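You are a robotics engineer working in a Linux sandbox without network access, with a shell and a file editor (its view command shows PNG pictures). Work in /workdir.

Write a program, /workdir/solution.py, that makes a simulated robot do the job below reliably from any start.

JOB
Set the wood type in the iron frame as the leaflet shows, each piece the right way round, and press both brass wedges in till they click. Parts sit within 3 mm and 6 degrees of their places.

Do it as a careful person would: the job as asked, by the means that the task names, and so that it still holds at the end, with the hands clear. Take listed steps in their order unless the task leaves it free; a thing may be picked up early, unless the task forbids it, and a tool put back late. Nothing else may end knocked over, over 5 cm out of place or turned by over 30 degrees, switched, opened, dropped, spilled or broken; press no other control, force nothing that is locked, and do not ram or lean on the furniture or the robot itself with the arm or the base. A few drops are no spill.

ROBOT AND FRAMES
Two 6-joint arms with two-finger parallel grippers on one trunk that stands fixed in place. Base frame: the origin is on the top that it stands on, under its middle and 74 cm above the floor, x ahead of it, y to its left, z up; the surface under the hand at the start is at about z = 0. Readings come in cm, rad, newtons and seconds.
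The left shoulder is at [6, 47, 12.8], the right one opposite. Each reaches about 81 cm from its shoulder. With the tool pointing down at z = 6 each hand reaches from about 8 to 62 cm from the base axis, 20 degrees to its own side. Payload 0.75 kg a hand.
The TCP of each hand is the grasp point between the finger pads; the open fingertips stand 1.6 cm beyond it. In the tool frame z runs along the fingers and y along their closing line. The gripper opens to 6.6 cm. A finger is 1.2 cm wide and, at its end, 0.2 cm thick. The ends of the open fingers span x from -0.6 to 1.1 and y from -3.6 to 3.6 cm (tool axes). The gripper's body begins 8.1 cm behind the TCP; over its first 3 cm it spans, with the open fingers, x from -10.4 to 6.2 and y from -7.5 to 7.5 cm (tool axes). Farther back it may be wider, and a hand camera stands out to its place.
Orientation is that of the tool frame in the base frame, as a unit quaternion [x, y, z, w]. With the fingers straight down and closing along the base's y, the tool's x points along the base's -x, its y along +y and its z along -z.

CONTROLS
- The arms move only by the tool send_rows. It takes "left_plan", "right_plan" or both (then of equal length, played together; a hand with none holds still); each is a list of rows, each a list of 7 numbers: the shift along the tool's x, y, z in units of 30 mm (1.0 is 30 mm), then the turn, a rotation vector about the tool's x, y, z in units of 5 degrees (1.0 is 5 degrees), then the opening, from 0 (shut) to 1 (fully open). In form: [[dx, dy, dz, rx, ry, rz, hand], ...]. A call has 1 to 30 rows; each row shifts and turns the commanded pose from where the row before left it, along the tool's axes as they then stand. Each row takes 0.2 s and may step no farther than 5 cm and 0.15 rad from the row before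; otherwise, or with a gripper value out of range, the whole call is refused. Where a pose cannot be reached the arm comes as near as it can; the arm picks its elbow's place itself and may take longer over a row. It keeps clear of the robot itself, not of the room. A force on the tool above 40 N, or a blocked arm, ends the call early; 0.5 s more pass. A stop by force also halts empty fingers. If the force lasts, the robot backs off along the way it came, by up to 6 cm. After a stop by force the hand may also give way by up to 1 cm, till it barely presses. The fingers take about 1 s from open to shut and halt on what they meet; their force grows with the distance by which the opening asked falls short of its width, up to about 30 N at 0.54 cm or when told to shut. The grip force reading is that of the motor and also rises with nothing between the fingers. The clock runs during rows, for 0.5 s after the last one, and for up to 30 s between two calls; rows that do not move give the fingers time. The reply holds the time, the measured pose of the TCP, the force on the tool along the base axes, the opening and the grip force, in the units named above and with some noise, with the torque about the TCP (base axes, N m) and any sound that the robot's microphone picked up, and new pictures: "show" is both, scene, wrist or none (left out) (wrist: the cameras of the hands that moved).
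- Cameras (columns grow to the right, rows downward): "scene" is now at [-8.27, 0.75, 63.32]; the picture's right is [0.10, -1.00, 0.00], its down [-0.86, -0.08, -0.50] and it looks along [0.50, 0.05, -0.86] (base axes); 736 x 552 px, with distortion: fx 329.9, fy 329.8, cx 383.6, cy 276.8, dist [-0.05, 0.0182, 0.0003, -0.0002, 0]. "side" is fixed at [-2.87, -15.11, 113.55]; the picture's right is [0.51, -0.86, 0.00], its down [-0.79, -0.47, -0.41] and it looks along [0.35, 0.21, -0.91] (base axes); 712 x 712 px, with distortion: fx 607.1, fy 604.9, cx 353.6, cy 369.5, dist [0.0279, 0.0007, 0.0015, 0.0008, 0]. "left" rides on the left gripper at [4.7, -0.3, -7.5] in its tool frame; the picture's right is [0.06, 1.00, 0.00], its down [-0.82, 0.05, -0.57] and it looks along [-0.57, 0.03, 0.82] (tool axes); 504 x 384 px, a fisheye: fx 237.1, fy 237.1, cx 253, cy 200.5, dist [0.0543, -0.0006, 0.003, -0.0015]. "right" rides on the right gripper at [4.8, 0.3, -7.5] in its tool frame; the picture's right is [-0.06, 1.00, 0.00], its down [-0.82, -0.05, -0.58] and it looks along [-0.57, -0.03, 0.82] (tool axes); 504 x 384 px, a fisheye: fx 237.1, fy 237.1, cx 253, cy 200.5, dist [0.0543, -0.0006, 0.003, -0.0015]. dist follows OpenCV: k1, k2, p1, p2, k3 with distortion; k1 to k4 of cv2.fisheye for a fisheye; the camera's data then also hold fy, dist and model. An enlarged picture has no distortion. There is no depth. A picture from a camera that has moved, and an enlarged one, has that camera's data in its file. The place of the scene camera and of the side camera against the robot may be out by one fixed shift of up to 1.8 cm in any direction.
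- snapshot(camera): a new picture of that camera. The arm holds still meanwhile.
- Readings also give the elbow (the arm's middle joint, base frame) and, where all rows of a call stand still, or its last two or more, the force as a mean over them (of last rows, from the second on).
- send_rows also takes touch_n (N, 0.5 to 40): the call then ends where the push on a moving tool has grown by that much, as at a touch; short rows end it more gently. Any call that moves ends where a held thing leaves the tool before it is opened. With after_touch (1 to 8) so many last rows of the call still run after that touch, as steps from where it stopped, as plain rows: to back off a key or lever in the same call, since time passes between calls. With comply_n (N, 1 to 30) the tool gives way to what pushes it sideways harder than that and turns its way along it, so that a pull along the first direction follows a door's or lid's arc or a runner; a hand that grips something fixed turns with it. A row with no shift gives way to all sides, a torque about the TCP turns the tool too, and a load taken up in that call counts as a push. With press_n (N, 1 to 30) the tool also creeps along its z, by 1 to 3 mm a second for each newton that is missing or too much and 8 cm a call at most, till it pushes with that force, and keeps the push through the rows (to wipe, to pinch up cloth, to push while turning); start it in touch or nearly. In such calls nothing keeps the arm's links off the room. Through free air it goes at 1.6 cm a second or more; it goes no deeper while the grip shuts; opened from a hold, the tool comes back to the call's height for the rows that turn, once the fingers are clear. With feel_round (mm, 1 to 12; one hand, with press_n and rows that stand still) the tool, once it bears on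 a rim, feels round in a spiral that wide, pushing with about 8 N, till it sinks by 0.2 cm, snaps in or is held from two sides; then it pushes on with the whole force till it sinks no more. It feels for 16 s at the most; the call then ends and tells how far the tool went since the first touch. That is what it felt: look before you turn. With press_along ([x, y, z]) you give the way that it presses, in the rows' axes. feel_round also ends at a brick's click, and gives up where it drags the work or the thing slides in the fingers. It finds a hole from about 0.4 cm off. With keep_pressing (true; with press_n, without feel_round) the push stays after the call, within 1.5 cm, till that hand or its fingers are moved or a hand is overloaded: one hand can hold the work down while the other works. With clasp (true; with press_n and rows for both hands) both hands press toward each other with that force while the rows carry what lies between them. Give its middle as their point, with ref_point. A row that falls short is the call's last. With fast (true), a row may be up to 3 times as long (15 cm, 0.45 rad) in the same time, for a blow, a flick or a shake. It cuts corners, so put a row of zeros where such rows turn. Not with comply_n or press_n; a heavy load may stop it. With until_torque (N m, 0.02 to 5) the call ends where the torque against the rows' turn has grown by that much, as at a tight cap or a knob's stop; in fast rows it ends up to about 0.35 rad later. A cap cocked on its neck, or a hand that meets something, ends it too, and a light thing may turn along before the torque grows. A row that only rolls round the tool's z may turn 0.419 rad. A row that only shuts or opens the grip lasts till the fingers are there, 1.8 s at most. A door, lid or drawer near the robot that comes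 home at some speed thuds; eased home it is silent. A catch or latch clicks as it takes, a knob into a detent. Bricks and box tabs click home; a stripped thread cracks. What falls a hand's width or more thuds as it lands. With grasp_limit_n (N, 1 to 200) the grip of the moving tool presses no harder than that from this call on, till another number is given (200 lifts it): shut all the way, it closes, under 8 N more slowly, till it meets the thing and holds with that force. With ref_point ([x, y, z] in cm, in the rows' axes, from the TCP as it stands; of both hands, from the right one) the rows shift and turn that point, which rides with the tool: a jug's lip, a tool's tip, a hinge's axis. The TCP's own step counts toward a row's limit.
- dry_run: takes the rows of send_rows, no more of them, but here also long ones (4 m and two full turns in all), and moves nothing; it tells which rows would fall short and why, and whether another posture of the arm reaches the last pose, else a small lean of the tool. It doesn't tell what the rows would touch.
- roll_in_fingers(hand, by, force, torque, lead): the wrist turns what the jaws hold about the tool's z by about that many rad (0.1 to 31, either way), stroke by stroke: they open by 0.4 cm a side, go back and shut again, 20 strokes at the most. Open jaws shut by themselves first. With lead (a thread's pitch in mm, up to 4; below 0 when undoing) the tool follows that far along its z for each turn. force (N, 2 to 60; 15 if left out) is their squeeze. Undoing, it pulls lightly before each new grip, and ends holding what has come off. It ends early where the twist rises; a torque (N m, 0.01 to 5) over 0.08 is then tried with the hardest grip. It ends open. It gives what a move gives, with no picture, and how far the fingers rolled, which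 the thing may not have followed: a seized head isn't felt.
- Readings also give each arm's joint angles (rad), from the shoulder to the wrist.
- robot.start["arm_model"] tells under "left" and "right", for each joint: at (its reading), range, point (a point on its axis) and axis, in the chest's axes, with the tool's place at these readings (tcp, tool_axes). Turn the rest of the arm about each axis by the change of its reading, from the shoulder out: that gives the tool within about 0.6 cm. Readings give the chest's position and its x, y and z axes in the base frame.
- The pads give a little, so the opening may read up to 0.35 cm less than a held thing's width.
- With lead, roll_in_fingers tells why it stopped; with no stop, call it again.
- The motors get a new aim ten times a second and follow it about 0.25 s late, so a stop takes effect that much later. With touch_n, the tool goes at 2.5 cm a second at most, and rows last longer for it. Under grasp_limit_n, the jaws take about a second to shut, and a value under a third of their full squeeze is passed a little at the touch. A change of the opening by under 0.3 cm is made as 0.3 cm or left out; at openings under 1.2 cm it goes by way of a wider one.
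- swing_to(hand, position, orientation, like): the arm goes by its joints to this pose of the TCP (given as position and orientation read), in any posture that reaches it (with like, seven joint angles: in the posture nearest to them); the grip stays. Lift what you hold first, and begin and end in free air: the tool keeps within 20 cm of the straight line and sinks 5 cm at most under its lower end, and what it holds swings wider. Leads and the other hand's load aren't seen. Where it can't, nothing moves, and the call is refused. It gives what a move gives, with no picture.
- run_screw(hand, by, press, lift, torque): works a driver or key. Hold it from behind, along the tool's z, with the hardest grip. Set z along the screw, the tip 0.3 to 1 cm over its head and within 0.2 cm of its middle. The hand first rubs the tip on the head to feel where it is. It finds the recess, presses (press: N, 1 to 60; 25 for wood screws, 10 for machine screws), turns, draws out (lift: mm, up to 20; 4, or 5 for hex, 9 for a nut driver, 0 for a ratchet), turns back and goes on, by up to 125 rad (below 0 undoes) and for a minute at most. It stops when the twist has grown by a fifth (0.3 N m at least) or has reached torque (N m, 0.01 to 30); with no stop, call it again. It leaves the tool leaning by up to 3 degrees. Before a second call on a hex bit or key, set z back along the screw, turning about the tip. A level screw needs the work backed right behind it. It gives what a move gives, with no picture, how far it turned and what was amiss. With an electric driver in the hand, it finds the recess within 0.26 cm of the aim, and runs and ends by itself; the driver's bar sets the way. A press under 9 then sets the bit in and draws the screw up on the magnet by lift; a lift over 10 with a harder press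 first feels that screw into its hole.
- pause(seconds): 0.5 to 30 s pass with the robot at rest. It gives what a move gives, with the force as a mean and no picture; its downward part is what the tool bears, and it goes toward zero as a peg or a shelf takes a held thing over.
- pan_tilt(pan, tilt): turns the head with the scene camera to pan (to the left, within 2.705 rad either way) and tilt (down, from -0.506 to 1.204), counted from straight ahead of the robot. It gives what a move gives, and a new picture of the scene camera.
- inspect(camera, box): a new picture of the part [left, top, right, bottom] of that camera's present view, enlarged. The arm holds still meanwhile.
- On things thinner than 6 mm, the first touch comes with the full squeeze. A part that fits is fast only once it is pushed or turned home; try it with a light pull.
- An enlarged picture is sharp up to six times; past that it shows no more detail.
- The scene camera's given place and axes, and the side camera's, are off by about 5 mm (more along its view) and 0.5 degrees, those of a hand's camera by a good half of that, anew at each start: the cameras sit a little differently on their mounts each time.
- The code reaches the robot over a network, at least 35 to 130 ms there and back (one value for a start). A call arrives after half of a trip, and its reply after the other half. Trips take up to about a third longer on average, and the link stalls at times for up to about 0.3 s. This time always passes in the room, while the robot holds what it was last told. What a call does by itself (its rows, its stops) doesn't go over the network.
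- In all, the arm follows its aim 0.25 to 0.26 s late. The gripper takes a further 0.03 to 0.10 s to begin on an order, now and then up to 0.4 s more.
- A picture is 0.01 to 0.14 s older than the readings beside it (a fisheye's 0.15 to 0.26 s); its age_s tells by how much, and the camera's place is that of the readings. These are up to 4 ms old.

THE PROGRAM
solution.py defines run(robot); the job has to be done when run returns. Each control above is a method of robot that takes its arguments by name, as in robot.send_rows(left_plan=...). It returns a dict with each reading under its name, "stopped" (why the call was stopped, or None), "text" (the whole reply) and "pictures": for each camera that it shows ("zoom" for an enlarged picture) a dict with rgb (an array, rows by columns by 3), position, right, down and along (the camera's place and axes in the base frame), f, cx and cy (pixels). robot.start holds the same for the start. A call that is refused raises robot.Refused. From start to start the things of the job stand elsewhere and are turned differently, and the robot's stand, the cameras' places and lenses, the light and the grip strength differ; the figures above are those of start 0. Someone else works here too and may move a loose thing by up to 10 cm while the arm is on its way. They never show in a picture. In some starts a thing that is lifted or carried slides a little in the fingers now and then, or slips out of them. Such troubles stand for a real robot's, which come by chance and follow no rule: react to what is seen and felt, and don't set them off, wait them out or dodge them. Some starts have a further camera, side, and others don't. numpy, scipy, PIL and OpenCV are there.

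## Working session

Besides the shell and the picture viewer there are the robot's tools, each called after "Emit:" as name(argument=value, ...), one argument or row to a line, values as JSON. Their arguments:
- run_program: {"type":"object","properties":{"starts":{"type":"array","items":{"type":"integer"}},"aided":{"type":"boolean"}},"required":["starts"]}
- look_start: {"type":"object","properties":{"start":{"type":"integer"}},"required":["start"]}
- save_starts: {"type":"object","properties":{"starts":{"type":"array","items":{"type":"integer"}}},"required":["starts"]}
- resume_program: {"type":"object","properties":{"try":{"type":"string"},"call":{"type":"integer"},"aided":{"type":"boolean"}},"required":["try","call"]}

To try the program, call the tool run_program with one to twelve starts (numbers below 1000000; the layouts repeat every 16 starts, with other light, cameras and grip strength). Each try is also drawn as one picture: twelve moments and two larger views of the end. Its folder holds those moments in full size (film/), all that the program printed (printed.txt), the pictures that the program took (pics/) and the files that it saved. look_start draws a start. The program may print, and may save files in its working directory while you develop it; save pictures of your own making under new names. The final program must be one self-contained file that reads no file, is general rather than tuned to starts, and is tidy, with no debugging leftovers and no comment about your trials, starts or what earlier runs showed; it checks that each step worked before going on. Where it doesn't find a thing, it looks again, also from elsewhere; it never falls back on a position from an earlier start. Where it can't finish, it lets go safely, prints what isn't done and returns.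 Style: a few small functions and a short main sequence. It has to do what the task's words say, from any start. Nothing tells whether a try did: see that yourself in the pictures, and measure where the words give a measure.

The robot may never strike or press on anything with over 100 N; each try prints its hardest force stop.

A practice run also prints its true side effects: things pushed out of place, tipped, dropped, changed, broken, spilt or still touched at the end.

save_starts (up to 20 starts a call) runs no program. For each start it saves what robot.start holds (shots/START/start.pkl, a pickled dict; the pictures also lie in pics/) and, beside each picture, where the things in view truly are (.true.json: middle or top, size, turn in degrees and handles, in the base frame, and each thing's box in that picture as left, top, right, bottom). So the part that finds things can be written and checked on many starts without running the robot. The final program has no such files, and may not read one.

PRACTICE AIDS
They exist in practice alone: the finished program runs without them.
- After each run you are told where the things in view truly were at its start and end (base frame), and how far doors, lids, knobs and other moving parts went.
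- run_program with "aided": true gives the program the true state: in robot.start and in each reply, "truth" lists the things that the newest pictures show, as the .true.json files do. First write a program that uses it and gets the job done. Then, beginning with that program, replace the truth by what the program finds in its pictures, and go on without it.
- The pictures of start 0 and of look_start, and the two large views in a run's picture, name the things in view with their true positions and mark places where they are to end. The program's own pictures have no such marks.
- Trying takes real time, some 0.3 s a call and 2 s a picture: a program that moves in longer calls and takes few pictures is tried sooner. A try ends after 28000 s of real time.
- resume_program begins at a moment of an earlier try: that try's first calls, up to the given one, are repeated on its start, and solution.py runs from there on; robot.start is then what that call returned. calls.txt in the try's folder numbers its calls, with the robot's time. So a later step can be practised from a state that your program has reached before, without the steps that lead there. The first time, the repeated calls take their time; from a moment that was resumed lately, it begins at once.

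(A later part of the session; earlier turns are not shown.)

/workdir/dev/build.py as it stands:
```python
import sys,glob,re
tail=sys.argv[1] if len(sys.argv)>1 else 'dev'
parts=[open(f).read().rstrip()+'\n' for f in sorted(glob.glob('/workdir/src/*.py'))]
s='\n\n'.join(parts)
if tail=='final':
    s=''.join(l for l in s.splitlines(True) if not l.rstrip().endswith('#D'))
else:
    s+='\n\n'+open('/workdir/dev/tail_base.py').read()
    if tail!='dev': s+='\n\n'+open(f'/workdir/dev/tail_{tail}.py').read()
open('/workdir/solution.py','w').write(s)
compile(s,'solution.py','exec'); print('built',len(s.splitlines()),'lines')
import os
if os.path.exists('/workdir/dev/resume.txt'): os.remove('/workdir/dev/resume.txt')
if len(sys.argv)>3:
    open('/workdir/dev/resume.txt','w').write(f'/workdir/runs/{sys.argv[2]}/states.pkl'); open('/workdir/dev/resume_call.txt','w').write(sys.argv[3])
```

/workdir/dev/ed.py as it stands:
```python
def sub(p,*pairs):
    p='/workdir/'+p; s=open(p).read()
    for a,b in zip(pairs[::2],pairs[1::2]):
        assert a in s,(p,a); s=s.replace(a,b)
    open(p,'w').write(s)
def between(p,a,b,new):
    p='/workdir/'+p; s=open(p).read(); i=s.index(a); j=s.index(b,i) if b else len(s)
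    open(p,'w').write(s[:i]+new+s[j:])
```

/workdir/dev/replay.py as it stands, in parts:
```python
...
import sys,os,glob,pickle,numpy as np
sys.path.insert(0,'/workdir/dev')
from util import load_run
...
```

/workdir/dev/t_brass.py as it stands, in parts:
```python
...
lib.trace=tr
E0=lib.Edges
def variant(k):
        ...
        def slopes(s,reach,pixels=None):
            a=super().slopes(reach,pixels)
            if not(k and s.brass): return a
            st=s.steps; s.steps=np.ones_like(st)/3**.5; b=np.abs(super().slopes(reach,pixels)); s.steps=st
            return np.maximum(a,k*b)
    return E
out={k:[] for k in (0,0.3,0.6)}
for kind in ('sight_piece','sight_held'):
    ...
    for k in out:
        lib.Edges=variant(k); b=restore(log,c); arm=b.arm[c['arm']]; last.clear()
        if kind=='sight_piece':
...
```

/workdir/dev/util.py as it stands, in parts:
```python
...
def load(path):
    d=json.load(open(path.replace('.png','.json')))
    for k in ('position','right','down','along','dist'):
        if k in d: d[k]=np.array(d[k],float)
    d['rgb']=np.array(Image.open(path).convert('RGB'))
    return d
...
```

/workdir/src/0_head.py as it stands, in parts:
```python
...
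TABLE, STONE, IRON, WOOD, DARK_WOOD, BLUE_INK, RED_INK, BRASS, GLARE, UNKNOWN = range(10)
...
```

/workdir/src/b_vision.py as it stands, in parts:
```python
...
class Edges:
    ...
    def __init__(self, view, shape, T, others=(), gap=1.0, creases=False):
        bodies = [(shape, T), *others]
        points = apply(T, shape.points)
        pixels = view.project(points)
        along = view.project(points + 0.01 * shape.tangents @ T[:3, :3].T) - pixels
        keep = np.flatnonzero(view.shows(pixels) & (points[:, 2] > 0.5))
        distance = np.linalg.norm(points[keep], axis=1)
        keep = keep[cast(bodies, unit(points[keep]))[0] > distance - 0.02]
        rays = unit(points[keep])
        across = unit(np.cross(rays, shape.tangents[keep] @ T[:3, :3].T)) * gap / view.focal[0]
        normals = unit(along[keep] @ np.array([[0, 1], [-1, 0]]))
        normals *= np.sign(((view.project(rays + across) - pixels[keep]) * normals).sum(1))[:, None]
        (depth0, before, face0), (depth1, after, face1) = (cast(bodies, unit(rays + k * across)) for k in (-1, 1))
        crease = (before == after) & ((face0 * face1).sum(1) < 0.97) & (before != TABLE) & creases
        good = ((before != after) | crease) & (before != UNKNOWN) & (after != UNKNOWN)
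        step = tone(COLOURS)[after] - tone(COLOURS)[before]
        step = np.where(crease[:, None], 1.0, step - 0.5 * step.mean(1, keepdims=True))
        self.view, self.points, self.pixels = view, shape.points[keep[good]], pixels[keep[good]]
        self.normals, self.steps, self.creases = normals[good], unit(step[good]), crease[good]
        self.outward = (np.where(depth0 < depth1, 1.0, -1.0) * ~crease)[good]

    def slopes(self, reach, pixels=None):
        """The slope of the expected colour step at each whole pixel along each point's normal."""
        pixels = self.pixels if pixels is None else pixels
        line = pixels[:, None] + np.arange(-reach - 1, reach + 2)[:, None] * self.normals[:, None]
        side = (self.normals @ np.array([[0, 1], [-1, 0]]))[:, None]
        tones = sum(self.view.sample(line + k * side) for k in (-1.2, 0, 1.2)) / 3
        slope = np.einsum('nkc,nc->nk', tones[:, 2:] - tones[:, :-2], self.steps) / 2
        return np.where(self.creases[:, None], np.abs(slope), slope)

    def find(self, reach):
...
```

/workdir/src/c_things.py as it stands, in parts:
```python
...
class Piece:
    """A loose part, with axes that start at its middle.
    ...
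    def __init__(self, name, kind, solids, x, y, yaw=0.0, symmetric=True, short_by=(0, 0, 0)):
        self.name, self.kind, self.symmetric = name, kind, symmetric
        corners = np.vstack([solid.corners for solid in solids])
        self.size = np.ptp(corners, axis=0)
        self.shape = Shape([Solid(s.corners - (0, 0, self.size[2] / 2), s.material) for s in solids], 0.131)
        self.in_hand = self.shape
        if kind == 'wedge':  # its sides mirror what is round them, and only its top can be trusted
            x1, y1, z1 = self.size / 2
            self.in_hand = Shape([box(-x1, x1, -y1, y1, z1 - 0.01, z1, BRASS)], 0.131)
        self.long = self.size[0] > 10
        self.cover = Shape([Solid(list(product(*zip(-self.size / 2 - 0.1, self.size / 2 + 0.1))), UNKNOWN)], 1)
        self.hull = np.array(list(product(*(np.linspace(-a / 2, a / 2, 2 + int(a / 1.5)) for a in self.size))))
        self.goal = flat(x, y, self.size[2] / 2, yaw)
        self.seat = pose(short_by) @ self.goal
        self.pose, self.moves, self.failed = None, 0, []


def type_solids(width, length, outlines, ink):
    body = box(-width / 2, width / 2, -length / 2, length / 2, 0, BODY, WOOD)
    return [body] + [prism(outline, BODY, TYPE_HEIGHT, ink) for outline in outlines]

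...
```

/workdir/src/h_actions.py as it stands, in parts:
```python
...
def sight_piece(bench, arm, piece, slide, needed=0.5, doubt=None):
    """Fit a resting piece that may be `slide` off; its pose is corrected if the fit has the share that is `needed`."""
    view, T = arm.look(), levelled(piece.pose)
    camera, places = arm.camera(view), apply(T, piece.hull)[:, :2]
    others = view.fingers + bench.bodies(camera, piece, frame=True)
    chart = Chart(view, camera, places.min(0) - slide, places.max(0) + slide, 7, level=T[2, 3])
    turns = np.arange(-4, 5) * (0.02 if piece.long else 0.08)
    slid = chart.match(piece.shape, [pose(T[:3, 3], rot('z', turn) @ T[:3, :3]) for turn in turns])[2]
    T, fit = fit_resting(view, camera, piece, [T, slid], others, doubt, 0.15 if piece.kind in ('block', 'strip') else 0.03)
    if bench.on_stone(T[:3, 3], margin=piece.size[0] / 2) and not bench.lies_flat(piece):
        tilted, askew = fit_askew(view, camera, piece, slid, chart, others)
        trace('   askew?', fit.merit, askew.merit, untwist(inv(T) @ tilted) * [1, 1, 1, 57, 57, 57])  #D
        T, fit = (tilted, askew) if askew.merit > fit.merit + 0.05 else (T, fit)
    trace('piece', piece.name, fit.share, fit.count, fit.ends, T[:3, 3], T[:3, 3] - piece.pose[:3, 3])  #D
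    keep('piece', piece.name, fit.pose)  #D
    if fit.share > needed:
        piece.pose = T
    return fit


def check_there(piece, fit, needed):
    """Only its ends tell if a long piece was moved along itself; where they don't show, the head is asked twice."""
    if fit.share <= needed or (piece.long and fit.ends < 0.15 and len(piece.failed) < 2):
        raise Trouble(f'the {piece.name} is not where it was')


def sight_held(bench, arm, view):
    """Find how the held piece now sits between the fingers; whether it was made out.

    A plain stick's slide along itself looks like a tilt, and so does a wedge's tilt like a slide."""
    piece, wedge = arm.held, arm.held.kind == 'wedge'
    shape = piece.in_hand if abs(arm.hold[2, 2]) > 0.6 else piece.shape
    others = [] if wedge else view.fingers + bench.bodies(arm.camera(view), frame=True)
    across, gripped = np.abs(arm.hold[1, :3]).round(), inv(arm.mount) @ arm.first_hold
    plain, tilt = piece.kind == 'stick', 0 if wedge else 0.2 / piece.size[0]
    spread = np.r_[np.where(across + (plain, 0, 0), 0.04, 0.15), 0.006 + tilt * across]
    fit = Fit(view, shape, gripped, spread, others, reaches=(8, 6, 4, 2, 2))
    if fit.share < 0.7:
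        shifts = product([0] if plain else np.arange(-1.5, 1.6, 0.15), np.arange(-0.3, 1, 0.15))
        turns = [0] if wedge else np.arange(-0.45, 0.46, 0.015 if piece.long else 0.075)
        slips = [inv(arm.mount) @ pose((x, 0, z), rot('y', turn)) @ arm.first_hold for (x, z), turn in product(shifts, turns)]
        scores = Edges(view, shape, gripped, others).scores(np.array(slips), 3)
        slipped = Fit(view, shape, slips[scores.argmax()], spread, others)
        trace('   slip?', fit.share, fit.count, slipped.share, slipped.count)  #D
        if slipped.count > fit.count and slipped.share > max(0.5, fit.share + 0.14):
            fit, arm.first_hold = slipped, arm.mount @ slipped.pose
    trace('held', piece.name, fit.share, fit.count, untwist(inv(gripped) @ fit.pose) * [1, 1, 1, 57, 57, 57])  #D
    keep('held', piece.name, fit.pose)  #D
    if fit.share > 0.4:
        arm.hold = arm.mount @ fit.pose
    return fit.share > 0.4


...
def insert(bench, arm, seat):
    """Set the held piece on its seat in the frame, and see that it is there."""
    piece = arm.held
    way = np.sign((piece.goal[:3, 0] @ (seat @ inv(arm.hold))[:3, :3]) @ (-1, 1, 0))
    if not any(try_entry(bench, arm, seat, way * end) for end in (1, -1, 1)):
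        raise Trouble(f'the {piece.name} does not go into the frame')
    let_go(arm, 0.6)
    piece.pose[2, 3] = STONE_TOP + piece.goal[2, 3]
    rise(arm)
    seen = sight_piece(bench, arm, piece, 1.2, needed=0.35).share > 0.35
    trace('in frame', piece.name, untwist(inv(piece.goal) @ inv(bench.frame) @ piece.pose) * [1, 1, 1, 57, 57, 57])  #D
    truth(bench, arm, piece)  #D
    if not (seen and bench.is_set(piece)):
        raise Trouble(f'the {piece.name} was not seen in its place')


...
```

```bash
cd /workdir/dev && cat > /tmp/e1.py <<'EOF'
import sys; sys.path.insert(0,'/workdir/dev')
from ed import *
sub('src/b_vision.py','''        self.outward = (np.where(depth0 < depth1, 1.0, -1.0) * ~crease)[good]
''','''        self.outward = (np.where(depth0 < depth1, 1.0, -1.0) * ~crease)[good]
        shiny = (np.minimum(before, after) == TABLE) & (np.maximum(before, after) == BRASS)
        self.either_way = np.where(crease, 1.0, 0.5 * shiny)[good, None]
''','''        """The slope of the expected colour step at each whole pixel along each point's normal."""
''','''        """The slope of the expected colour step at each whole pixel along each point's normal.

        At a crease, and at brass, which may be black or glaring, a step in brightness counts either way."""
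''','''        slope = np.einsum('nkc,nc->nk', tones[:, 2:] - tones[:, :-2], self.steps) / 2
        return np.where(self.creases[:, None], np.abs(slope), slope)
''','''        change = (tones[:, 2:] - tones[:, :-2]) / 2
        slope, brightness = np.einsum('nkc,nc->nk', change, self.steps), np.abs(change.sum(-1)) / math.sqrt(3)
        return np.where(self.either_way > 0, np.maximum(slope, self.either_way * brightness), slope)
''','''    def slopes(self, reach, pixels=None):''','''    def slopes(self, reach):''','''        pixels = self.pixels if pixels is None else pixels
        line = pixels[:, None]''','''        line = self.pixels[:, None]''')
EOF
python /tmp/e1.py; grep -n "slopes(" ../src/*.py
python - <<'EOF'
s=open('/workdir/dev/t_brass.py').read()
a=s.index('E0=lib.Edges'); b=s.index('out={k')
s=s[:a]+s[b:]
s=s.replace('out={k:[] for k in (0,0.3,0.6)}','out={0:[]}').replace('lib.Edges=variant(k); ','')
open('/workdir/dev/t_brass.py','w').write(s)
EOF
export OMP_NUM_THREADS=1; time python t_brass.py 2>&1 | tail -30
```

```text
../src/b_vision.py:98:    def slopes(self, reach):
../src/b_vision.py:111:        slope = self.slopes(reach + 4)
pick2.5 0 60 share [0.56 0.66 0.72 0.79] err [0.16 0.31 0.66] z [-0.14 -0.01 -0.    0.12  0.29] change [0. 0. 0.] margin [-0.04  0.06  0.14]
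pick0.8 0 57 share [0.5  0.62 0.78 0.89] err [0.22 0.49 0.75] z [-0.13 -0.05 -0.01  0.11  0.22] change [0. 0. 0.] margin 
insert1.2 0 39 share [0.57 0.69 0.74 0.78] err [0.1  0.18 0.27] z [-0.1  -0.1  -0.1  -0.09 -0.09] change [0. 0. 0.] margin 
held 0 93 share [0.39 0.69 0.78 0.84] err [0.09 0.19 0.26] z [-0.19  0.    0.11  0.22  0.32] change [0. 0. 0.] margin 
real	2m9.273s
user	2m8.991s
sys	0m1.336s
```

```bash
cd /workdir/dev && python - <<'EOF'
import pickle,numpy as np
o=pickle.load(open('/tmp/brass.pkl','rb'))[0]
for x in sorted([x for x in o if x[3]<0.63],key=lambda x:x[3]): print(x[0],x[1],x[2],round(x[3],2),np.round(x[4],2),np.round(x[5],2) if x[5] else '')
EOF
grep -v -e match -e route -e settle -e "  check " ../runs/020_start19/trace.txt | tail -60
```

```text
pick0.8 020_start25 491 0.0 [ 6.31 -3.92 -0.01] 
held 020_start28 549 0.39 [ 0.05 -0.02  0.17] 
pick0.8 020_start25 529 0.5 [-0.05  0.15  0.05] 
pick2.5 020_start21 438 0.56 [0.11 0.03 0.  ] [0.59 0.48 0.37 0.48]
insert1.2 016_start5 532 0.57 [-0.22  0.04 -0.1 ] 
pick0.8 020_start28 581 0.58 [ 0.07  0.08 -0.01] 
pick0.8 020_start28 513 0.6 [ 0.03  0.15 -0.01] 
held 016_start5 519 0.61 [-0.07 -0.19  0.3 ] 
pick2.5 017_start13 419 0.63 [ 0.16 -0.15 -0.01] [0.64 0.32 0.26 0.49]
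[404 884]       merits long wedge 0.80 0.43 0.50 0.41
[405 887] scene 0 0.80
[406 887] check 0.82 467
[406 887]       merits diamond strip 0.79
[406 887]       merits star block 0.74 0.38
[406 887]       merits S block 0.61
[406 887]       merits K block 0.71 0.31
[406 887]       merits N block 0.65
[406 887]       merits A block 0.75 0.28
[406 887]       merits H block 0.71
[406 887]       merits T block 0.76 0.51
[406 887]       merits heart block 0.60 0.32
[406 887]       merits far stick 0.86
[406 887]       merits near stick 0.90
[406 887] MOVE long wedge right final 3.03 6.60 50.00 40.00
[409 906]       merits long wedge 0.58 0.43 0.50 0.44
[409 906] piece long wedge 0.47 66 0.89 [ 28.63 -41.04   0.9 ] [-0.09  0.04 -0.  ]
[409 906] TROUBLE the long wedge is not where it was
[412 920] scene 0 0.79
[413 920] check 0.82 469
[413 920]       merits diamond strip 0.79
[413 920]       merits star block 0.73 0.38
[413 920]       merits S block 0.61
[413 920]       merits K block 0.71 0.34
[413 920]       merits N block 0.64
[413 920]       merits A block 0.75 0.25
[413 920]       merits H block 0.71
[413 920]       merits T block 0.76 0.52
[413 920]       merits heart block 0.60 0.32
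[413 920]       merits far stick 0.82
[413 920]       merits near stick 0.90
[414 927] scene 0.00 0.80
[415 927]       merits short wedge 0.69 0.41 0.46 0.40
[416 927]       merits long wedge 0.41 0.80 0.43 0.50
[417 930] scene 0 0.80
[418 930] check 0.82 468
[418 930]       merits diamond strip 0.79
[418 930]       merits star block 0.73 0.37
[418 930]       merits S block 0.61
[418 930]       merits K block 0.72 0.32
[418 930]       merits N block 0.64
[418 930]       merits A block 0.76 0.28
[418 930]       merits H block 0.71
[418 930]       merits T block 0.76 0.51
[418 930]       merits heart block 0.59 0.32
[418 930]       merits far stick 0.82
[418 930]       merits near stick 0.87
[418 930] MOVE long wedge right final 3.91 6.60 45.00 45.00
[421 949]       merits long wedge 0.68 0.43 0.49 0.46
[421 949] piece long wedge 0.66 93 0.95 [ 28.62 -41.02   0.9 ] [-0.11  0.09 -0.01]
[425 961] piece long wedge 0.41 51 0.29 [ 28.92 -41.35   0.87] [ 0.3  -0.33 -0.02]
[427 965] gripped long wedge 4.93 5.00 [ 0.1  -0.02  0.1  -0.09 -0.16  0.25]
[433 990]    slip? 0.37 76 0.37 76
[433 990] held long wedge 0.37 76 [-0.08 -0.08  0.18  0.   -0.08 -0.1 ]
[433 990] TROUBLE the long wedge cannot be made out in the hand
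[434 992] TROUBLE there is no room to put the long wedge down
[435 994] TROUBLE there is no room to put the long wedge down
[436 996] TROUBLE there is no room to put the long wedge down
[437 999] TROUBLE there is no room to put the long wedge down
[452 1030] cpu 72.51
```

```bash
cd /workdir/dev && cat > /tmp/e1.py <<'EOF'
import sys; sys.path.insert(0,'/workdir/dev')
from ed import *
sub('src/c_things.py','''        self.pose, self.moves, self.failed = None, 0, []
''','''        self.pose, self.moves, self.failed = None, 0, []

    def shows_in(self, fit, needed):
        """Whether a fit is good enough; less will do for shiny brass, and once the piece had to be found again."""
        return fit.share > needed * 0.85 ** min(3, len(self.failed) + (self.kind == 'wedge'))
''')
sub('src/h_actions.py','''    if fit.share > needed:
        piece.pose = T
''','''    if piece.shows_in(fit, needed):
        piece.pose = T
''','''    if fit.share <= needed or (piece.long''','''    if not piece.shows_in(fit, needed) or (piece.long''','''    if fit.share > 0.4:
        arm.hold = arm.mount @ fit.pose
    return fit.share > 0.4
''','''    if piece.shows_in(fit, 0.4):
        arm.hold = arm.mount @ fit.pose
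    return piece.shows_in(fit, 0.4)
''','''    seen = sight_piece(bench, arm, piece, 1.2, needed=0.35).share > 0.35
''','''    seen = piece.shows_in(sight_piece(bench, arm, piece, 1.2, needed=0.35), 0.35)
''')
EOF
python /tmp/e1.py; cd ..; python - <<'EOF'
import sys; sys.path.insert(0,'/workdir/dev')
EOF
cd dev; python overlay.py 020_start19 2>&1 | tail -3; sed -n 1,40p overlay.py
```

```text
    crop=eval(sys.argv[2]); scale=float(sys.argv[3])
              ~~~~~~~~^^^
IndexError: list index out of range
from data import *
import sys
def overlay(run,calls,scale=2,crop=None):
    log=load_run('/workdir/runs/'+run); K=pickle.load(open('/workdir/runs/'+run+'/keep.pkl','rb')); ims=[]
    for n in calls:
        view=View(list(log[n][2]['pictures'].values())[0])
        img=cv2.resize(view.rgb,None,fx=scale,fy=scale,interpolation=cv2.INTER_CUBIC)
        for kind in ('held','piece','frame'):
            for e in K.get(kind,[]):
                if e[0]==n:
                    shape=FRAME if kind=='frame' else BY[e[1]].shape
                    E=Edges(view,shape,e[-1])
                    for p in E.pixels[::2]:
                        cv2.circle(img,tuple((((p+.5)*scale-.5)*16).astype(int)),10,(0,255,0) if kind!='frame' else (255,255,0),-1,cv2.LINE_AA,4)
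        if crop: img=img[int(crop[1]*scale):int(crop[3]*scale),int(crop[0]*scale):int(crop[2]*scale)].copy()
        cv2.putText(img,str(n),(5,20),0,0.7,(255,0,255),2); ims.append(img)
    return ims
if __name__=='__main__':
    crop=eval(sys.argv[2]); scale=float(sys.argv[3])
    ims=overlay(sys.argv[1],[int(a) for a in sys.argv[4:]],scale,crop)
    save(grid(ims,min(len(ims),max(1,1600//ims[0].shape[1]))))
```

```bash
cd /workdir && python dev/build.py
cat dev/judge.py
```

```text
built 1852 lines
"""Summarise runs: troubles and what was printed."""
import sys,glob,re
for run in sorted(sum((glob.glob('/workdir/runs/'+a+'*') for a in sys.argv[1:]),[])):
    print(run.split('/')[-1],'|',' | '.join(l.strip().replace('Looking again, because ','') for l in open(run+'/printed.txt') if l.strip())[:400])
```

Emit:
run_program(
  starts=[19,35,29,31,32,33,34,36],
  aided=true,
)

```text
start 19: the program ran to its end; ended at 332 s after 174 calls; force stops 0; side effects: none; picture: runs/021_start19/film.png
truly, at the start (base frame, cm): star type block middle [18.3, 33.9, 1.2], turned -60.0 degrees; letter s type block middle [37.1, 22.2, 1.2], turned 88.0 degrees; letter k type block middle [38.6, 33.8, 1.2], turned -112.0 degrees; letter n type block middle [25.9, 31.5, 1.2], turned 153.0 degrees; letter a type block middle [38.3, 14.6, 1.2], turned -6.0 degrees; letter h type block middle [32.2, 27.7, 1.2], turned -152.0 degrees; letter t type block middle [39.3, -4.3, 1.2], turned -25.0 degrees; heart type block middle [27.4, 20.2, 1.2], turned 8.0 degrees; diamond border strip middle [10.7, 1.0, 1.2], turned -91.0 degrees; spacing stick middle [5.8, -23.5, 0.7], turned -159.0 degrees; spacing stick middle [29.0, -52.0, 0.7], turned 21.0 degrees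; long brass wedge middle [29.6, -40.8, 0.9], turned 40.0 degrees; short brass wedge middle [29.4, -27.7, 0.9], turned 124.0 degrees; type layout card middle [55.3, 19.9, 10.7], turned -100.0 degrees; leaflet middle [54.3, -24.2, 13.3], turned -93.0 degrees
truly, at the end (base frame, cm): star type block middle [18.3, 33.9, 1.2], turned -60.0 degrees; letter s type block middle [37.1, 22.2, 1.2], turned 88.0 degrees; letter k type block middle [38.6, 33.8, 1.2], turned -112.0 degrees; letter n type block middle [25.9, 31.5, 1.2], turned 153.0 degrees; letter a type block middle [38.3, 14.6, 1.2], turned -6.0 degrees; letter h type block middle [32.2, 27.7, 1.2], turned -152.0 degrees; letter t type block middle [39.3, -4.3, 1.2], turned -25.0 degrees; heart type block middle [27.4, 20.2, 1.2], turned 8.0 degrees; diamond border strip middle [8.3, 1.8, 0.6], turned -92.0 degrees; spacing stick middle [5.8, -23.5, 0.7], turned -159.0 degrees; spacing stick middle [29.0, -52.0, 0.7], turned 21.0 degrees; long brass wedge middle [29.6, -40.8, 0.9], turned 40.0 degrees; short brass wedge middle [29.4, -27.7, 0.9], turned 124.0 degrees; leaflet middle [54.3, -24.2, 13.3], turned -93.0 degrees; ink pad middle [51.5, -56.0, 0.8], turned -82.0 degrees
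Looking again, because the left arm was stopped: stopped in row 10 (left hand): the held thing left the tool; the commanded pose is now the measured one.
Looking again, because no hand can get at the diamond strip.
Looking again, because no hand can get at the diamond strip.
Looking again, because no hand can get at the diamond strip.
Looking again, because no hand can get at the diamond strip.
Not done: the diamond strip is not in its place.
Not done: the far stick is not in its place.
Not done: the near stick is not in its place.
Not done: the star block is not in its place.
Not done: the S block is not in its place.
Not done: the K block is not in its place.
Not done: the N block is not in its place.
Not done: the A block is not in its place.
Not done: the H block is not in its place.
Not done: the T block is not in its place.
Not done: the heart block is not in its place.
Not done: the long wedge is not in its place.
Not done: the short wedge is not in its place.

start 35: the program ran to its end; ended at 1097 s after 512 calls; force stops 0; side effects: none; picture: runs/021_start35/film.png
truly, at the start (base frame, cm): star type block middle [18.3, 33.9, 1.2], turned -60.0 degrees; letter s type block middle [37.1, 22.2, 1.2], turned 88.0 degrees; letter k type block middle [38.6, 33.8, 1.2], turned -112.0 degrees; letter n type block middle [25.9, 31.5, 1.2], turned 153.0 degrees; letter a type block middle [38.3, 14.6, 1.2], turned -6.0 degrees; letter h type block middle [32.2, 27.7, 1.2], turned -152.0 degrees; letter t type block middle [39.3, -4.3, 1.2], turned -25.0 degrees; heart type block middle [27.4, 20.2, 1.2], turned 8.0 degrees; diamond border strip middle [10.7, 1.0, 1.2], turned -91.0 degrees; spacing stick middle [5.8, -23.5, 0.7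], turned -159.0 degrees; spacing stick middle [29.0, -52.0, 0.7], turned 21.0 degrees; long brass wedge middle [29.6, -40.8, 0.9], turned 40.0 degrees; short brass wedge middle [29.4, -27.7, 0.9], turned 124.0 degrees; leaflet middle [54.3, -24.2, 13.3], turned -93.0 degrees; type layout card middle [55.3, 19.9, 10.7], turned -100.0 degrees
truly, at the end (base frame, cm): star type block middle [25.2, 9.5, 3.2], turned -90.0 degrees; letter s type block middle [25.1, 7.1, 3.2], turned 90.0 degrees; letter k type block middle [25.1, 4.5, 3.2], turned -90.0 degrees; letter n type block middle [25.1, 1.8, 3.2], turned 90.0 degrees; letter a type block middle [25.1, -1.1, 3.2], turned -90.0 degrees; letter h type block middle [25.1, -3.9, 3.2], turned -90.0 degrees; letter t type block middle [25.1, -6.4, 3.2], turned -90.0 degrees; heart type block middle [25.1, -8.7, 3.2], turned -91.0 degrees; diamond border strip middle [30.0, -0.1, 3.2], turned -90.0 degrees; spacing stick middle [28.3, 0.0, 2.7], turned 90.0 degrees; spacing stick middle [21.9, 0.0, 2.7], turned 90.0 degrees; long brass wedge middle [19.9, 0.0, 3.1], turned -90.0 degrees; short brass wedge middle [25.1, -10.9, 3.1], turned -89.0 degrees; ink pad middle [51.5, -56.0, 0.8], turned -82.0 degrees; leaflet middle [54.3, -24.2, 13.3], turned -93.0 degrees
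The type is set, and both wedges have clicked.

start 29: the program ran to its end; ended at 1281 s after 574 calls; force stops 0; side effects: none; picture: runs/021_start29/film.png
truly, at the start (base frame, cm): star type block middle [18.0, 12.2, 1.2], turned 102.0 degrees; letter s type block middle [13.2, 30.3, 1.2], turned 135.0 degrees; letter k type block middle [43.8, -11.0, 1.2], turned -11.0 degrees; letter n type block middle [33.7, 18.9, 1.2], turned -18.0 degrees; letter a type block middle [40.2, 48.0, 1.2], turned 140.0 degrees; letter h type block middle [16.8, -9.2, 1.2], turned 154.0 degrees; letter t type block middle [23.3, 23.3, 1.2], turned 147.0 degrees; heart type block middle [43.4, -1.0, 1.2], turned 10.0 degrees; diamond border strip middle [34.8, -20.5, 1.2], turned 4.0 degrees; spacing stick middle [28.2, -27.4, 0.7], turned -14.0 degrees; spacing stick middle [35.2, -41.8, 0.7], turned -15.0 degrees; long brass wedge middle [10.9, -32.6, 0.9], turned -18.0 degrees; short brass wedge middle [31.4, -34.9, 0.9], turned 106.0 degrees; leaflet middle [58.3, -19.8, 13.3], turned -89.0 degrees; type layout card middle [57.5, 26.1, 10.7], turned -85.0 degrees
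truly, at the end (base frame, cm): star type block middle [30.1, 9.5, 3.2], turned -90.0 degrees; letter s type block middle [30.1, 7.1, 3.2], turned 90.0 degrees; letter k type block middle [30.1, 4.5, 3.2], turned -90.0 degrees; letter n type block middle [30.1, 1.8, 3.2], turned -90.0 degrees; letter a type block middle [30.1, -1.1, 3.2], turned -90.0 degrees; letter h type block middle [30.1, -3.9, 3.2], turned 90.0 degrees; letter t type block middle [30.1, -6.4, 3.2], turned -90.0 degrees; heart type block middle [30.1, -8.7, 3.2], turned -90.0 degrees; diamond border strip middle [34.9, 0.0, 3.2], turned 90.0 degrees; spacing stick middle [33.3, 0.0, 2.7], turned -90.0 degrees; spacing stick middle [27.0, 0.0, 2.7], turned 90.0 degrees; long brass wedge middle [24.9, 0.0, 3.1], turned 90.0 degrees; short brass wedge middle [30.1, -10.9, 3.1], turned -90.0 degrees; type layout card middle [57.5, 26.1, 10.7], turned -85.0 degrees
Looking again, because the right arm was stopped: out of reach.
Looking again, because the right arm was stopped: out of reach.
The type is set, and both wedges have clicked.

start 31: the program ran to its end; ended at 1197 s after 580 calls; force stops 0; side effects: none; picture: runs/021_start31/film.png
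truly, at the start (base frame, cm): star type block middle [33.3, 44.3, 1.2], turned -105.0 degrees; letter s type block middle [30.7, 26.1, 1.2], turned 161.0 degrees; letter k type block middle [39.4, 23.9, 1.2], turned 143.0 degrees; letter n type block middle [37.8, 33.5, 1.2], turned 126.0 degrees; letter a type block middle [45.4, 14.6, 1.2], turned -94.0 degrees; letter h type block middle [46.7, -1.5, 1.2], turned -96.0 degrees; letter t type block middle [16.3, 34.4, 1.2], turned 135.0 degrees; heart type block middle [34.3, 14.5, 1.2], turned 122.0 degrees; diamond border strip middle [18.6, -27.9, 1.2], turned -76.0 degrees; spacing stick middle [40.5, -32.8, 0.7], turned -1.0 degrees; spacing stick middle [36.2, -41.5, 0.7], turned -3.0 degrees; long brass wedge middle [30.6, -54.2, 0.9], turned -14.0 degrees; short brass wedge middle [38.0, -47.0, 0.9], turned -56.0 degrees; type layout card middle [64.4, 21.7, 10.7], turned -85.0 degrees; leaflet middle [65.1, -23.4, 13.3], turned -89.0 degrees
truly, at the end (base frame, cm): star type block middle [35.1, 4.5, 3.2], turned -90.0 degrees; letter s type block middle [35.1, 2.1, 3.2], turned -90.0 degrees; letter k type block middle [35.1, -0.5, 3.2], turned -90.0 degrees; letter n type block middle [35.1, -3.2, 3.2], turned 90.0 degrees; letter a type block middle [35.1, -6.1, 3.2], turned -90.0 degrees; letter h type block middle [35.1, -8.9, 3.2], turned -90.0 degrees; letter t type block middle [35.1, -11.4, 3.2], turned -90.0 degrees; heart type block middle [35.1, -13.7, 3.2], turned -90.0 degrees; diamond border strip middle [39.9, -5.0, 3.2], turned -90.0 degrees; spacing stick middle [31.9, -5.0, 2.7], turned 90.0 degrees; spacing stick middle [38.3, -5.1, 2.7], turned 90.0 degrees; long brass wedge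 middle [29.9, -5.0, 3.1], turned 90.0 degrees; short brass wedge middle [35.1, -15.9, 3.1], turned -90.0 degrees
Looking again, because the T block is not where it was.
The type is set, and both wedges have clicked.

start 32: the program ran to its end; ended at 1233 s after 576 calls; force stops 0; side effects: none; picture: runs/021_start32/film.png
truly, at the start (base frame, cm): star type block middle [16.2, 28.2, 1.2], turned -61.0 degrees; letter s type block middle [43.1, 44.9, 1.2], turned 151.0 degrees; letter k type block middle [15.9, 22.1, 1.2], turned 122.0 degrees; letter n type block middle [31.8, 52.8, 1.2], turned -43.0 degrees; letter a type block middle [26.3, 47.2, 1.2], turned 87.0 degrees; letter h type block middle [30.9, 26.8, 1.2], turned 162.0 degrees; letter t type block middle [42.9, 32.6, 1.2], turned 56.0 degrees; heart type block middle [18.0, 14.1, 1.2], turned -5.0 degrees; diamond border strip middle [25.1, -12.3, 1.2], turned -8.0 degrees; spacing stick middle [35.3, -32.7, 0.7], turned -157.0 degrees; spacing stick middle [35.7, -22.5, 0.7], turned -2.0 degrees; long brass wedge middle [31.8, -44.2, 0.9], turned -135.0 degrees; short brass wedge middle [44.9, -46.5, 0.9], turned -168.0 degrees; type layout card middle [64.9, 26.3, 10.7], turned -98.0 degrees; leaflet middle [63.8, -16.6, 13.3], turned -88.0 degrees
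truly, at the end (base frame, cm): star type block middle [35.2, 14.5, 3.2], turned -90.0 degrees; letter s type block middle [35.2, 12.1, 3.2], turned 90.0 degrees; letter k type block middle [35.2, 9.5, 3.2], turned -90.0 degrees; letter n type block middle [35.2, 6.8, 3.2], turned -90.0 degrees; letter a type block middle [35.1, 3.9, 3.2], turned -90.0 degrees; letter h type block middle [35.1, 1.1, 3.2], turned -90.0 degrees; letter t type block middle [35.1, -1.4, 3.2], turned -90.0 degrees; heart type block middle [35.1, -3.7, 3.2], turned -90.0 degrees; diamond border strip middle [40.0, 5.0, 3.2], turned -90.0 degrees; spacing stick middle [38.3, 5.0, 2.7], turned -90.0 degrees; spacing stick middle [32.0, 5.0, 2.7], turned 90.0 degrees; long brass wedge middle [30.0, 5.0, 3.1], turned 89.0 degrees; short brass wedge middle [35.1, -5.8, 3.1], turned -91.0 degrees
Looking again, because the near stick is not where it was.
The type is set, and both wedges have clicked.

start 33: the program ran to its end; ended at 1201 s after 532 calls; force stops 0; side effects: none; picture: runs/021_start33/film.png
truly, at the start (base frame, cm): star type block middle [9.0, 0.5, 1.2], turned 55.0 degrees; letter s type block middle [26.4, 29.6, 1.2], turned -109.0 degrees; letter k type block middle [29.0, 13.5, 1.2], turned -26.0 degrees; letter n type block middle [20.8, 20.5, 1.2], turned -155.0 degrees; letter a type block middle [42.4, 18.4, 1.2], turned 113.0 degrees; letter h type block middle [39.5, 12.1, 1.2], turned -68.0 degrees; letter t type block middle [34.4, 24.2, 1.2], turned -18.0 degrees; heart type block middle [31.0, 35.6, 1.2], turned -136.0 degrees; diamond border strip middle [9.9, -24.7, 1.2], turned 160.0 degrees; spacing stick middle [34.9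, -39.8, 0.7], turned 2.0 degrees; spacing stick middle [34.1, -47.1, 0.7], turned 162.0 degrees; long brass wedge middle [26.7, -63.0, 0.9], turned -98.0 degrees; short brass wedge middle [28.9, -56.1, 0.9], turned -171.0 degrees; leaflet middle [58.8, -30.1, 13.3], turned -95.0 degrees; type layout card middle [56.8, 18.1, 10.7], turned -93.0 degrees
truly, at the end (base frame, cm): star type block middle [30.1, -0.5, 3.2], turned -90.0 degrees; letter s type block middle [30.1, -2.9, 3.2], turned -90.0 degrees; letter k type block middle [30.1, -5.5, 3.2], turned -90.0 degrees; letter n type block middle [30.1, -8.2, 3.2], turned -90.0 degrees; letter a type block middle [30.1, -11.1, 3.2], turned -90.0 degrees; letter h type block middle [30.1, -13.9, 3.2], turned -90.0 degrees; letter t type block middle [30.1, -16.4, 3.2], turned -90.0 degrees; heart type block middle [30.1, -18.7, 3.2], turned -90.0 degrees; diamond border strip middle [34.9, -10.0, 3.2], turned 90.0 degrees; spacing stick middle [26.9, -10.0, 2.7], turned 90.0 degrees; spacing stick middle [33.3, -10.0, 2.7], turned -90.0 degrees; long brass wedge middle [24.9, -10.0, 3.1], turned 90.0 degrees; short brass wedge middle [30.1, -20.9, 3.1], turned -90.0 degrees; leaflet middle [58.8, -30.1, 13.3], turned -95.0 degrees
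The type is set, and both wedges have clicked.

start 34: the program ran to its end; ended at 1241 s after 570 calls; force stops 0; side effects: none; picture: runs/021_start34/film.png
truly, at the start (base frame, cm): star type block middle [39.9, 39.8, 1.2], turned 36.0 degrees; letter s type block middle [49.3, 7.9, 1.2], turned 156.0 degrees; letter k type block middle [23.7, 17.9, 1.2], turned 110.0 degrees; letter n type block middle [38.0, 33.4, 1.2], turned 74.0 degrees; letter a type block middle [38.0, 14.7, 1.2], turned 63.0 degrees; letter h type block middle [30.6, 30.0, 1.2], turned 25.0 degrees; letter t type block middle [18.9, 6.6, 1.2], turned 52.0 degrees; heart type block middle [16.2, 29.6, 1.2], turned -144.0 degrees; diamond border strip middle [41.1, -27.1, 1.2], turned -179.0 degrees; spacing stick middle [19.5, -11.5, 0.7], turned -103.0 degrees; spacing stick middle [24.8, -37.3, 0.7], turned 7.0 degrees; long brass wedge middle [40.1, -50.4, 0.9], turned 49.0 degrees; short brass wedge middle [46.2, -51.2, 0.9], turned 40.0 degrees; type layout card middle [65.0, 20.2, 10.7], turned -100.0 degrees; leaflet middle [64.6, -29.4, 13.3], turned -94.0 degrees
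truly, at the end (base frame, cm): star type block middle [35.1, 4.5, 3.2], turned -90.0 degrees; letter s type block middle [35.1, 2.1, 3.2], turned 90.0 degrees; letter k type block middle [35.1, -0.5, 3.2], turned -90.0 degrees; letter n type block middle [35.1, -3.2, 3.2], turned 90.0 degrees; letter a type block middle [35.1, -6.1, 3.2], turned -90.0 degrees; letter h type block middle [35.1, -8.9, 3.2], turned 90.0 degrees; letter t type block middle [35.1, -11.4, 3.2], turned -90.0 degrees; heart type block middle [35.1, -13.7, 3.2], turned -90.0 degrees; diamond border strip middle [39.9, -5.0, 3.2], turned -90.0 degrees; spacing stick middle [38.3, -5.0, 2.7], turned -90.0 degrees; spacing stick middle [31.9, -5.0, 2.7], turned 90.0 degrees; long brass wedge middle [29.9, -5.0, 3.1], turned 90.0 degrees; short brass wedge middle [35.1, -15.9, 3.1], turned -90.0 degrees
Looking again, because the diamond strip is not where it was.
Looking again, because the right hand would have to swing round too low down.
The type is set, and both wedges have clicked.

start 36: the program ran to its end; ended at 1086 s after 538 calls; force stops 0; side effects: none; picture: runs/021_start36/film.png
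truly, at the start (base frame, cm): star type block middle [20.7, 37.8, 1.2], turned 144.0 degrees; letter s type block middle [45.2, 23.6, 1.2], turned -132.0 degrees; letter k type block middle [26.6, 23.6, 1.2], turned -10.0 degrees; letter n type block middle [10.7, 21.5, 1.2], turned 168.0 degrees; letter a type block middle [39.3, 43.0, 1.2], turned -23.0 degrees; letter h type block middle [36.1, 23.8, 1.2], turned -9.0 degrees; letter t type block middle [12.3, 12.9, 1.2], turned -129.0 degrees; heart type block middle [30.4, 33.1, 1.2], turned -19.0 degrees; diamond border strip middle [24.2, -21.2, 1.2], turned 4.0 degrees; spacing stick middle [30.8, -25.9, 0.7], turned 2.0 degrees; spacing stick middle [14.7, -1.7, 0.7], turned 96.0 degrees; long brass wedge middle [27.8, -42.2, 0.9], turned -55.0 degrees; short brass wedge middle [37.6, -33.5, 0.9], turned 64.0 degrees; type layout card middle [60.4, 24.5, 10.7], turned -81.0 degrees; leaflet middle [57.4, -19.4, 13.3], turned -89.0 degrees
truly, at the end (base frame, cm): star type block middle [30.1, 9.5, 3.2], turned -90.0 degrees; letter s type block middle [30.1, 7.1, 3.2], turned -90.0 degrees; letter k type block middle [30.1, 4.5, 3.2], turned -90.0 degrees; letter n type block middle [30.1, 1.8, 3.2], turned -90.0 degrees; letter a type block middle [30.1, -1.1, 3.2], turned -90.0 degrees; letter h type block middle [30.1, -3.9, 3.2], turned -90.0 degrees; letter t type block middle [30.1, -6.4, 3.2], turned -90.0 degrees; heart type block middle [30.1, -8.7, 3.2], turned -90.0 degrees; diamond border strip middle [35.0, 0.0, 3.2], turned -90.0 degrees; spacing stick middle [26.9, 0.0, 2.7], turned 90.0 degrees; spacing stick middle [33.3, 0.0, 2.7], turned 90.0 degrees; long brass wedge middle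 [24.9, 0.0, 3.1], turned 90.0 degrees; short brass wedge middle [30.1, -10.9, 3.1], turned -90.0 degrees
The type is set, and both wedges have clicked.
```

```bash
cd /workdir && grep -v -e match -e route -e settle -e "  check " -e merits -e frame runs/021_start19/trace.txt | tail -40; echo ------; grep -v -e match -e route -e settle -e "  check " -e merits runs/021_start29/trace.txt | grep -B8 -A3 TROUBLE; echo -----;  grep -v -e match -e route -e settle -e "  check " -e merits runs/021_start34/trace.txt | grep -B8 -A6 TROUBLE
```

```text
[6 17] scene 0.00 0.79
[7 19] scene 0 0.79
[8 19] check 0.79 533
[9 21] scene 0.00 0.79
[26 38] fingers left 0.92 [ 0.26  0.    0.3   0.    0.   -0.  ]
[44 97] errors [ 0.26  0.06  0.42 -2.67 -1.16 -2.38] [-0.83  0.06  0.25] [-0.1  -0.01  0.51]
[50 115] fingers right 0.93 [ 0.14 -0.07  0.06  0.    0.   -0.  ]
[68 175] errors [ 1.59  0.58 -0.49 -1.35 -2.01 -0.69] [-1.14 -0.25  0.29] [ 0.28  0.13 -0.5 ]
[68 175] MOVE diamond strip left [29.   40.    1.15] 1.43 2.85 19.00 19.00
[75 209] piece diamond strip 0.86 649 1.00 [9.54 0.83 1.16] [0.03 0.19 0.01]
[77 212] piece diamond strip 0.84 502 0.80 [9.53 0.84 1.15] [-0.    0.01 -0.01]
[79 216] gripped diamond strip 1.08 1.25 [-0.03  0.02  0.04 -0.38  0.27 -0.68]
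[80 219] TROUBLE the left arm was stopped: stopped in row 10 (left hand): the held thing left the tool; the commanded pose is now the measured one
[87 244] scene 0 0.79
[88 244] check 0.80 538
[89 246] scene 0.00 0.81
[104 255] scene 0.60 0.84
[106 258] scene -0.60 0.85
[108 258] TROUBLE no hand can get at the diamond strip
[109 268] scene 0 0.80
[110 268] check 0.79 529
[111 270] scene 0.00 0.80
[126 279] scene 0.60 0.82
[128 282] scene -0.60 0.83
[130 282] TROUBLE no hand can get at the diamond strip
[131 292] scene 0 0.81
[132 292] check 0.79 534
[133 295] scene 0.00 0.81
[148 304] scene 0.60 0.83
[150 307] scene -0.60 0.83
[152 307] TROUBLE no hand can get at the diamond strip
[153 316] scene 0 0.82
[154 316] check 0.79 533
[155 318] scene 0.00 0.82
[170 327] scene 0.60 0.83
[172 330] scene -0.60 0.84
[174 330] TROUBLE no hand can get at the diamond strip
[174 330] cpu 84.69
------
[412 858]    TRUE letter n type block [29.9, 1.8, 3.2] -90.00 tilt 0 true-believed [ 1.37 -0.15  0.05]
[412 858]    TRUE letter k type block [29.8, 4.5, 3.2] -90.00 tilt 0 true-believed [ 1.43 -0.25  0.05]
[412 858]    TRUE letter s type block [29.7, 7.1, 3.2] 90.00 tilt 0 true-believed [ 1.38 -0.34  0.05]
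[412 858]    TRUE star type block [29.7, 9.5, 3.2] -90.00 tilt 0 true-believed [ 1.38 -0.33  0.05]
[415 870] scene 0 0.89
[416 870] check 0.71 405
[416 870] MOVE long wedge right [14.   0.   0.9] 1.17 3.80 0.00 0.00
[420 890] piece long wedge 0.81 108 0.56 [ 10.91 -31.28   0.9 ] [0.15 0.16 0.  ]
[421 894] TROUBLE the right arm was stopped: out of reach
[427 912] scene 0 0.89
[428 912] check 0.74 399
[429 918] scene 0.00 0.89
[432 921] scene 0 0.89
[433 921] check 0.74 399
[433 921] MOVE long wedge right [14.   4.   0.9] 1.69 3.80 0.00 0.00
[436 940] piece long wedge 0.80 106 0.56 [ 10.95 -31.3    0.89] [ 0.11  0.11 -0.01]
[437 943] TROUBLE the right arm was stopped: out of reach
[442 960] scene 0 0.88
[443 960] check 0.74 394
[444 966] scene 0.00 0.90
-----
[64 166] frame right 0.84 201 [-0.05 -0.01  0.   -0.12 -0.14 -0.04]
[64 166] frame right 0.87 367 [-0.06 -0.03  0.03 -0.09  0.03 -0.01]
[64 166] frame right 0.77 309 [-0.06 -0.03  0.04  0.09  0.13 -0.08]
[64 166] frame right 0.85 275 [-0.02 -0.02 -0.03 -0.14 -0.2  -0.  ]
[64 166] errors [ 0.18  0.33 -0.21 -1.04 -2.25 -2.04] [ 0.5  -0.61  0.36] [0.29 0.14 0.26]
[64 166] MOVE diamond strip right final 0.42 2.85 0.00 0.00
[67 173] piece diamond strip 0.78 569 0.90 [ 42.62 -27.76   1.01] [ 0.1   0.16 -0.13]
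[69 177] piece diamond strip 0.01 9 0.22 [ 43.44 -28.27   1.02] [ 0.81 -0.5   0.01]
[69 177] TROUBLE the diamond strip is not where it was
[72 186] scene 0 0.89
[73 186] check 0.82 546
[74 188] scene 0.00 0.89
[86 188] MOVE diamond strip right final 1.08 2.85 0.00 0.00
[90 211] piece diamond strip 0.78 666 0.35 [ 35.6  -31.88   1.15] [0.06 0.15 0.01]
[92 215] piece diamond strip 0.79 508 1.00 [ 35.58 -31.86   1.13] [-0.02  0.03 -0.03]
--
[156 337]    TRUE spacing stick [38.3, -5.0, 2.7] -90.00 tilt 0 true-believed [-0.7  -1.47  0.  ]
[156 337]    TRUE diamond border strip [39.9, -5.0, 3.2] -90.00 tilt 0 true-believed [-0.7  -1.54  0.05]
[156 337] MOVE near stick right final 0.04 3.70 0.00 0.00
[159 345] piece near stick 0.97 278 1.00 [ 25.91 -38.11   0.7 ] [-0.28  0.1   0.  ]
[165 352] piece near stick 0.79 220 1.00 [ 25.88 -38.07   0.7 ] [-0.03  0.05  0.  ]
[167 356] gripped near stick 1.98 2.10 [ 0.09  0.02  0.12 -0.1   0.44  0.7 ]
[171 367]    slip? 0.48 108 0.67 162
[171 367] held near stick 0.67 162 [ -0.08  -0.02  -0.75  -0.09 -23.14   0.51]
[171 367] TROUBLE the right hand would have to swing round too low down
[174 373] held near stick 1.00 211 [-0.   -0.02  0.12  0.01  3.17 -0.69]
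[185 396] scene 0 0.94
[186 396] check 0.81 478
[187 399] scene 0.00 0.93
[197 399] MOVE near stick right final 0.51 3.70 0.00 0.00
[201 422] piece near stick 0.82 239 1.00 [ 19.03 -11.04   0.7 ] [0.16 0.29 0.  ]
```

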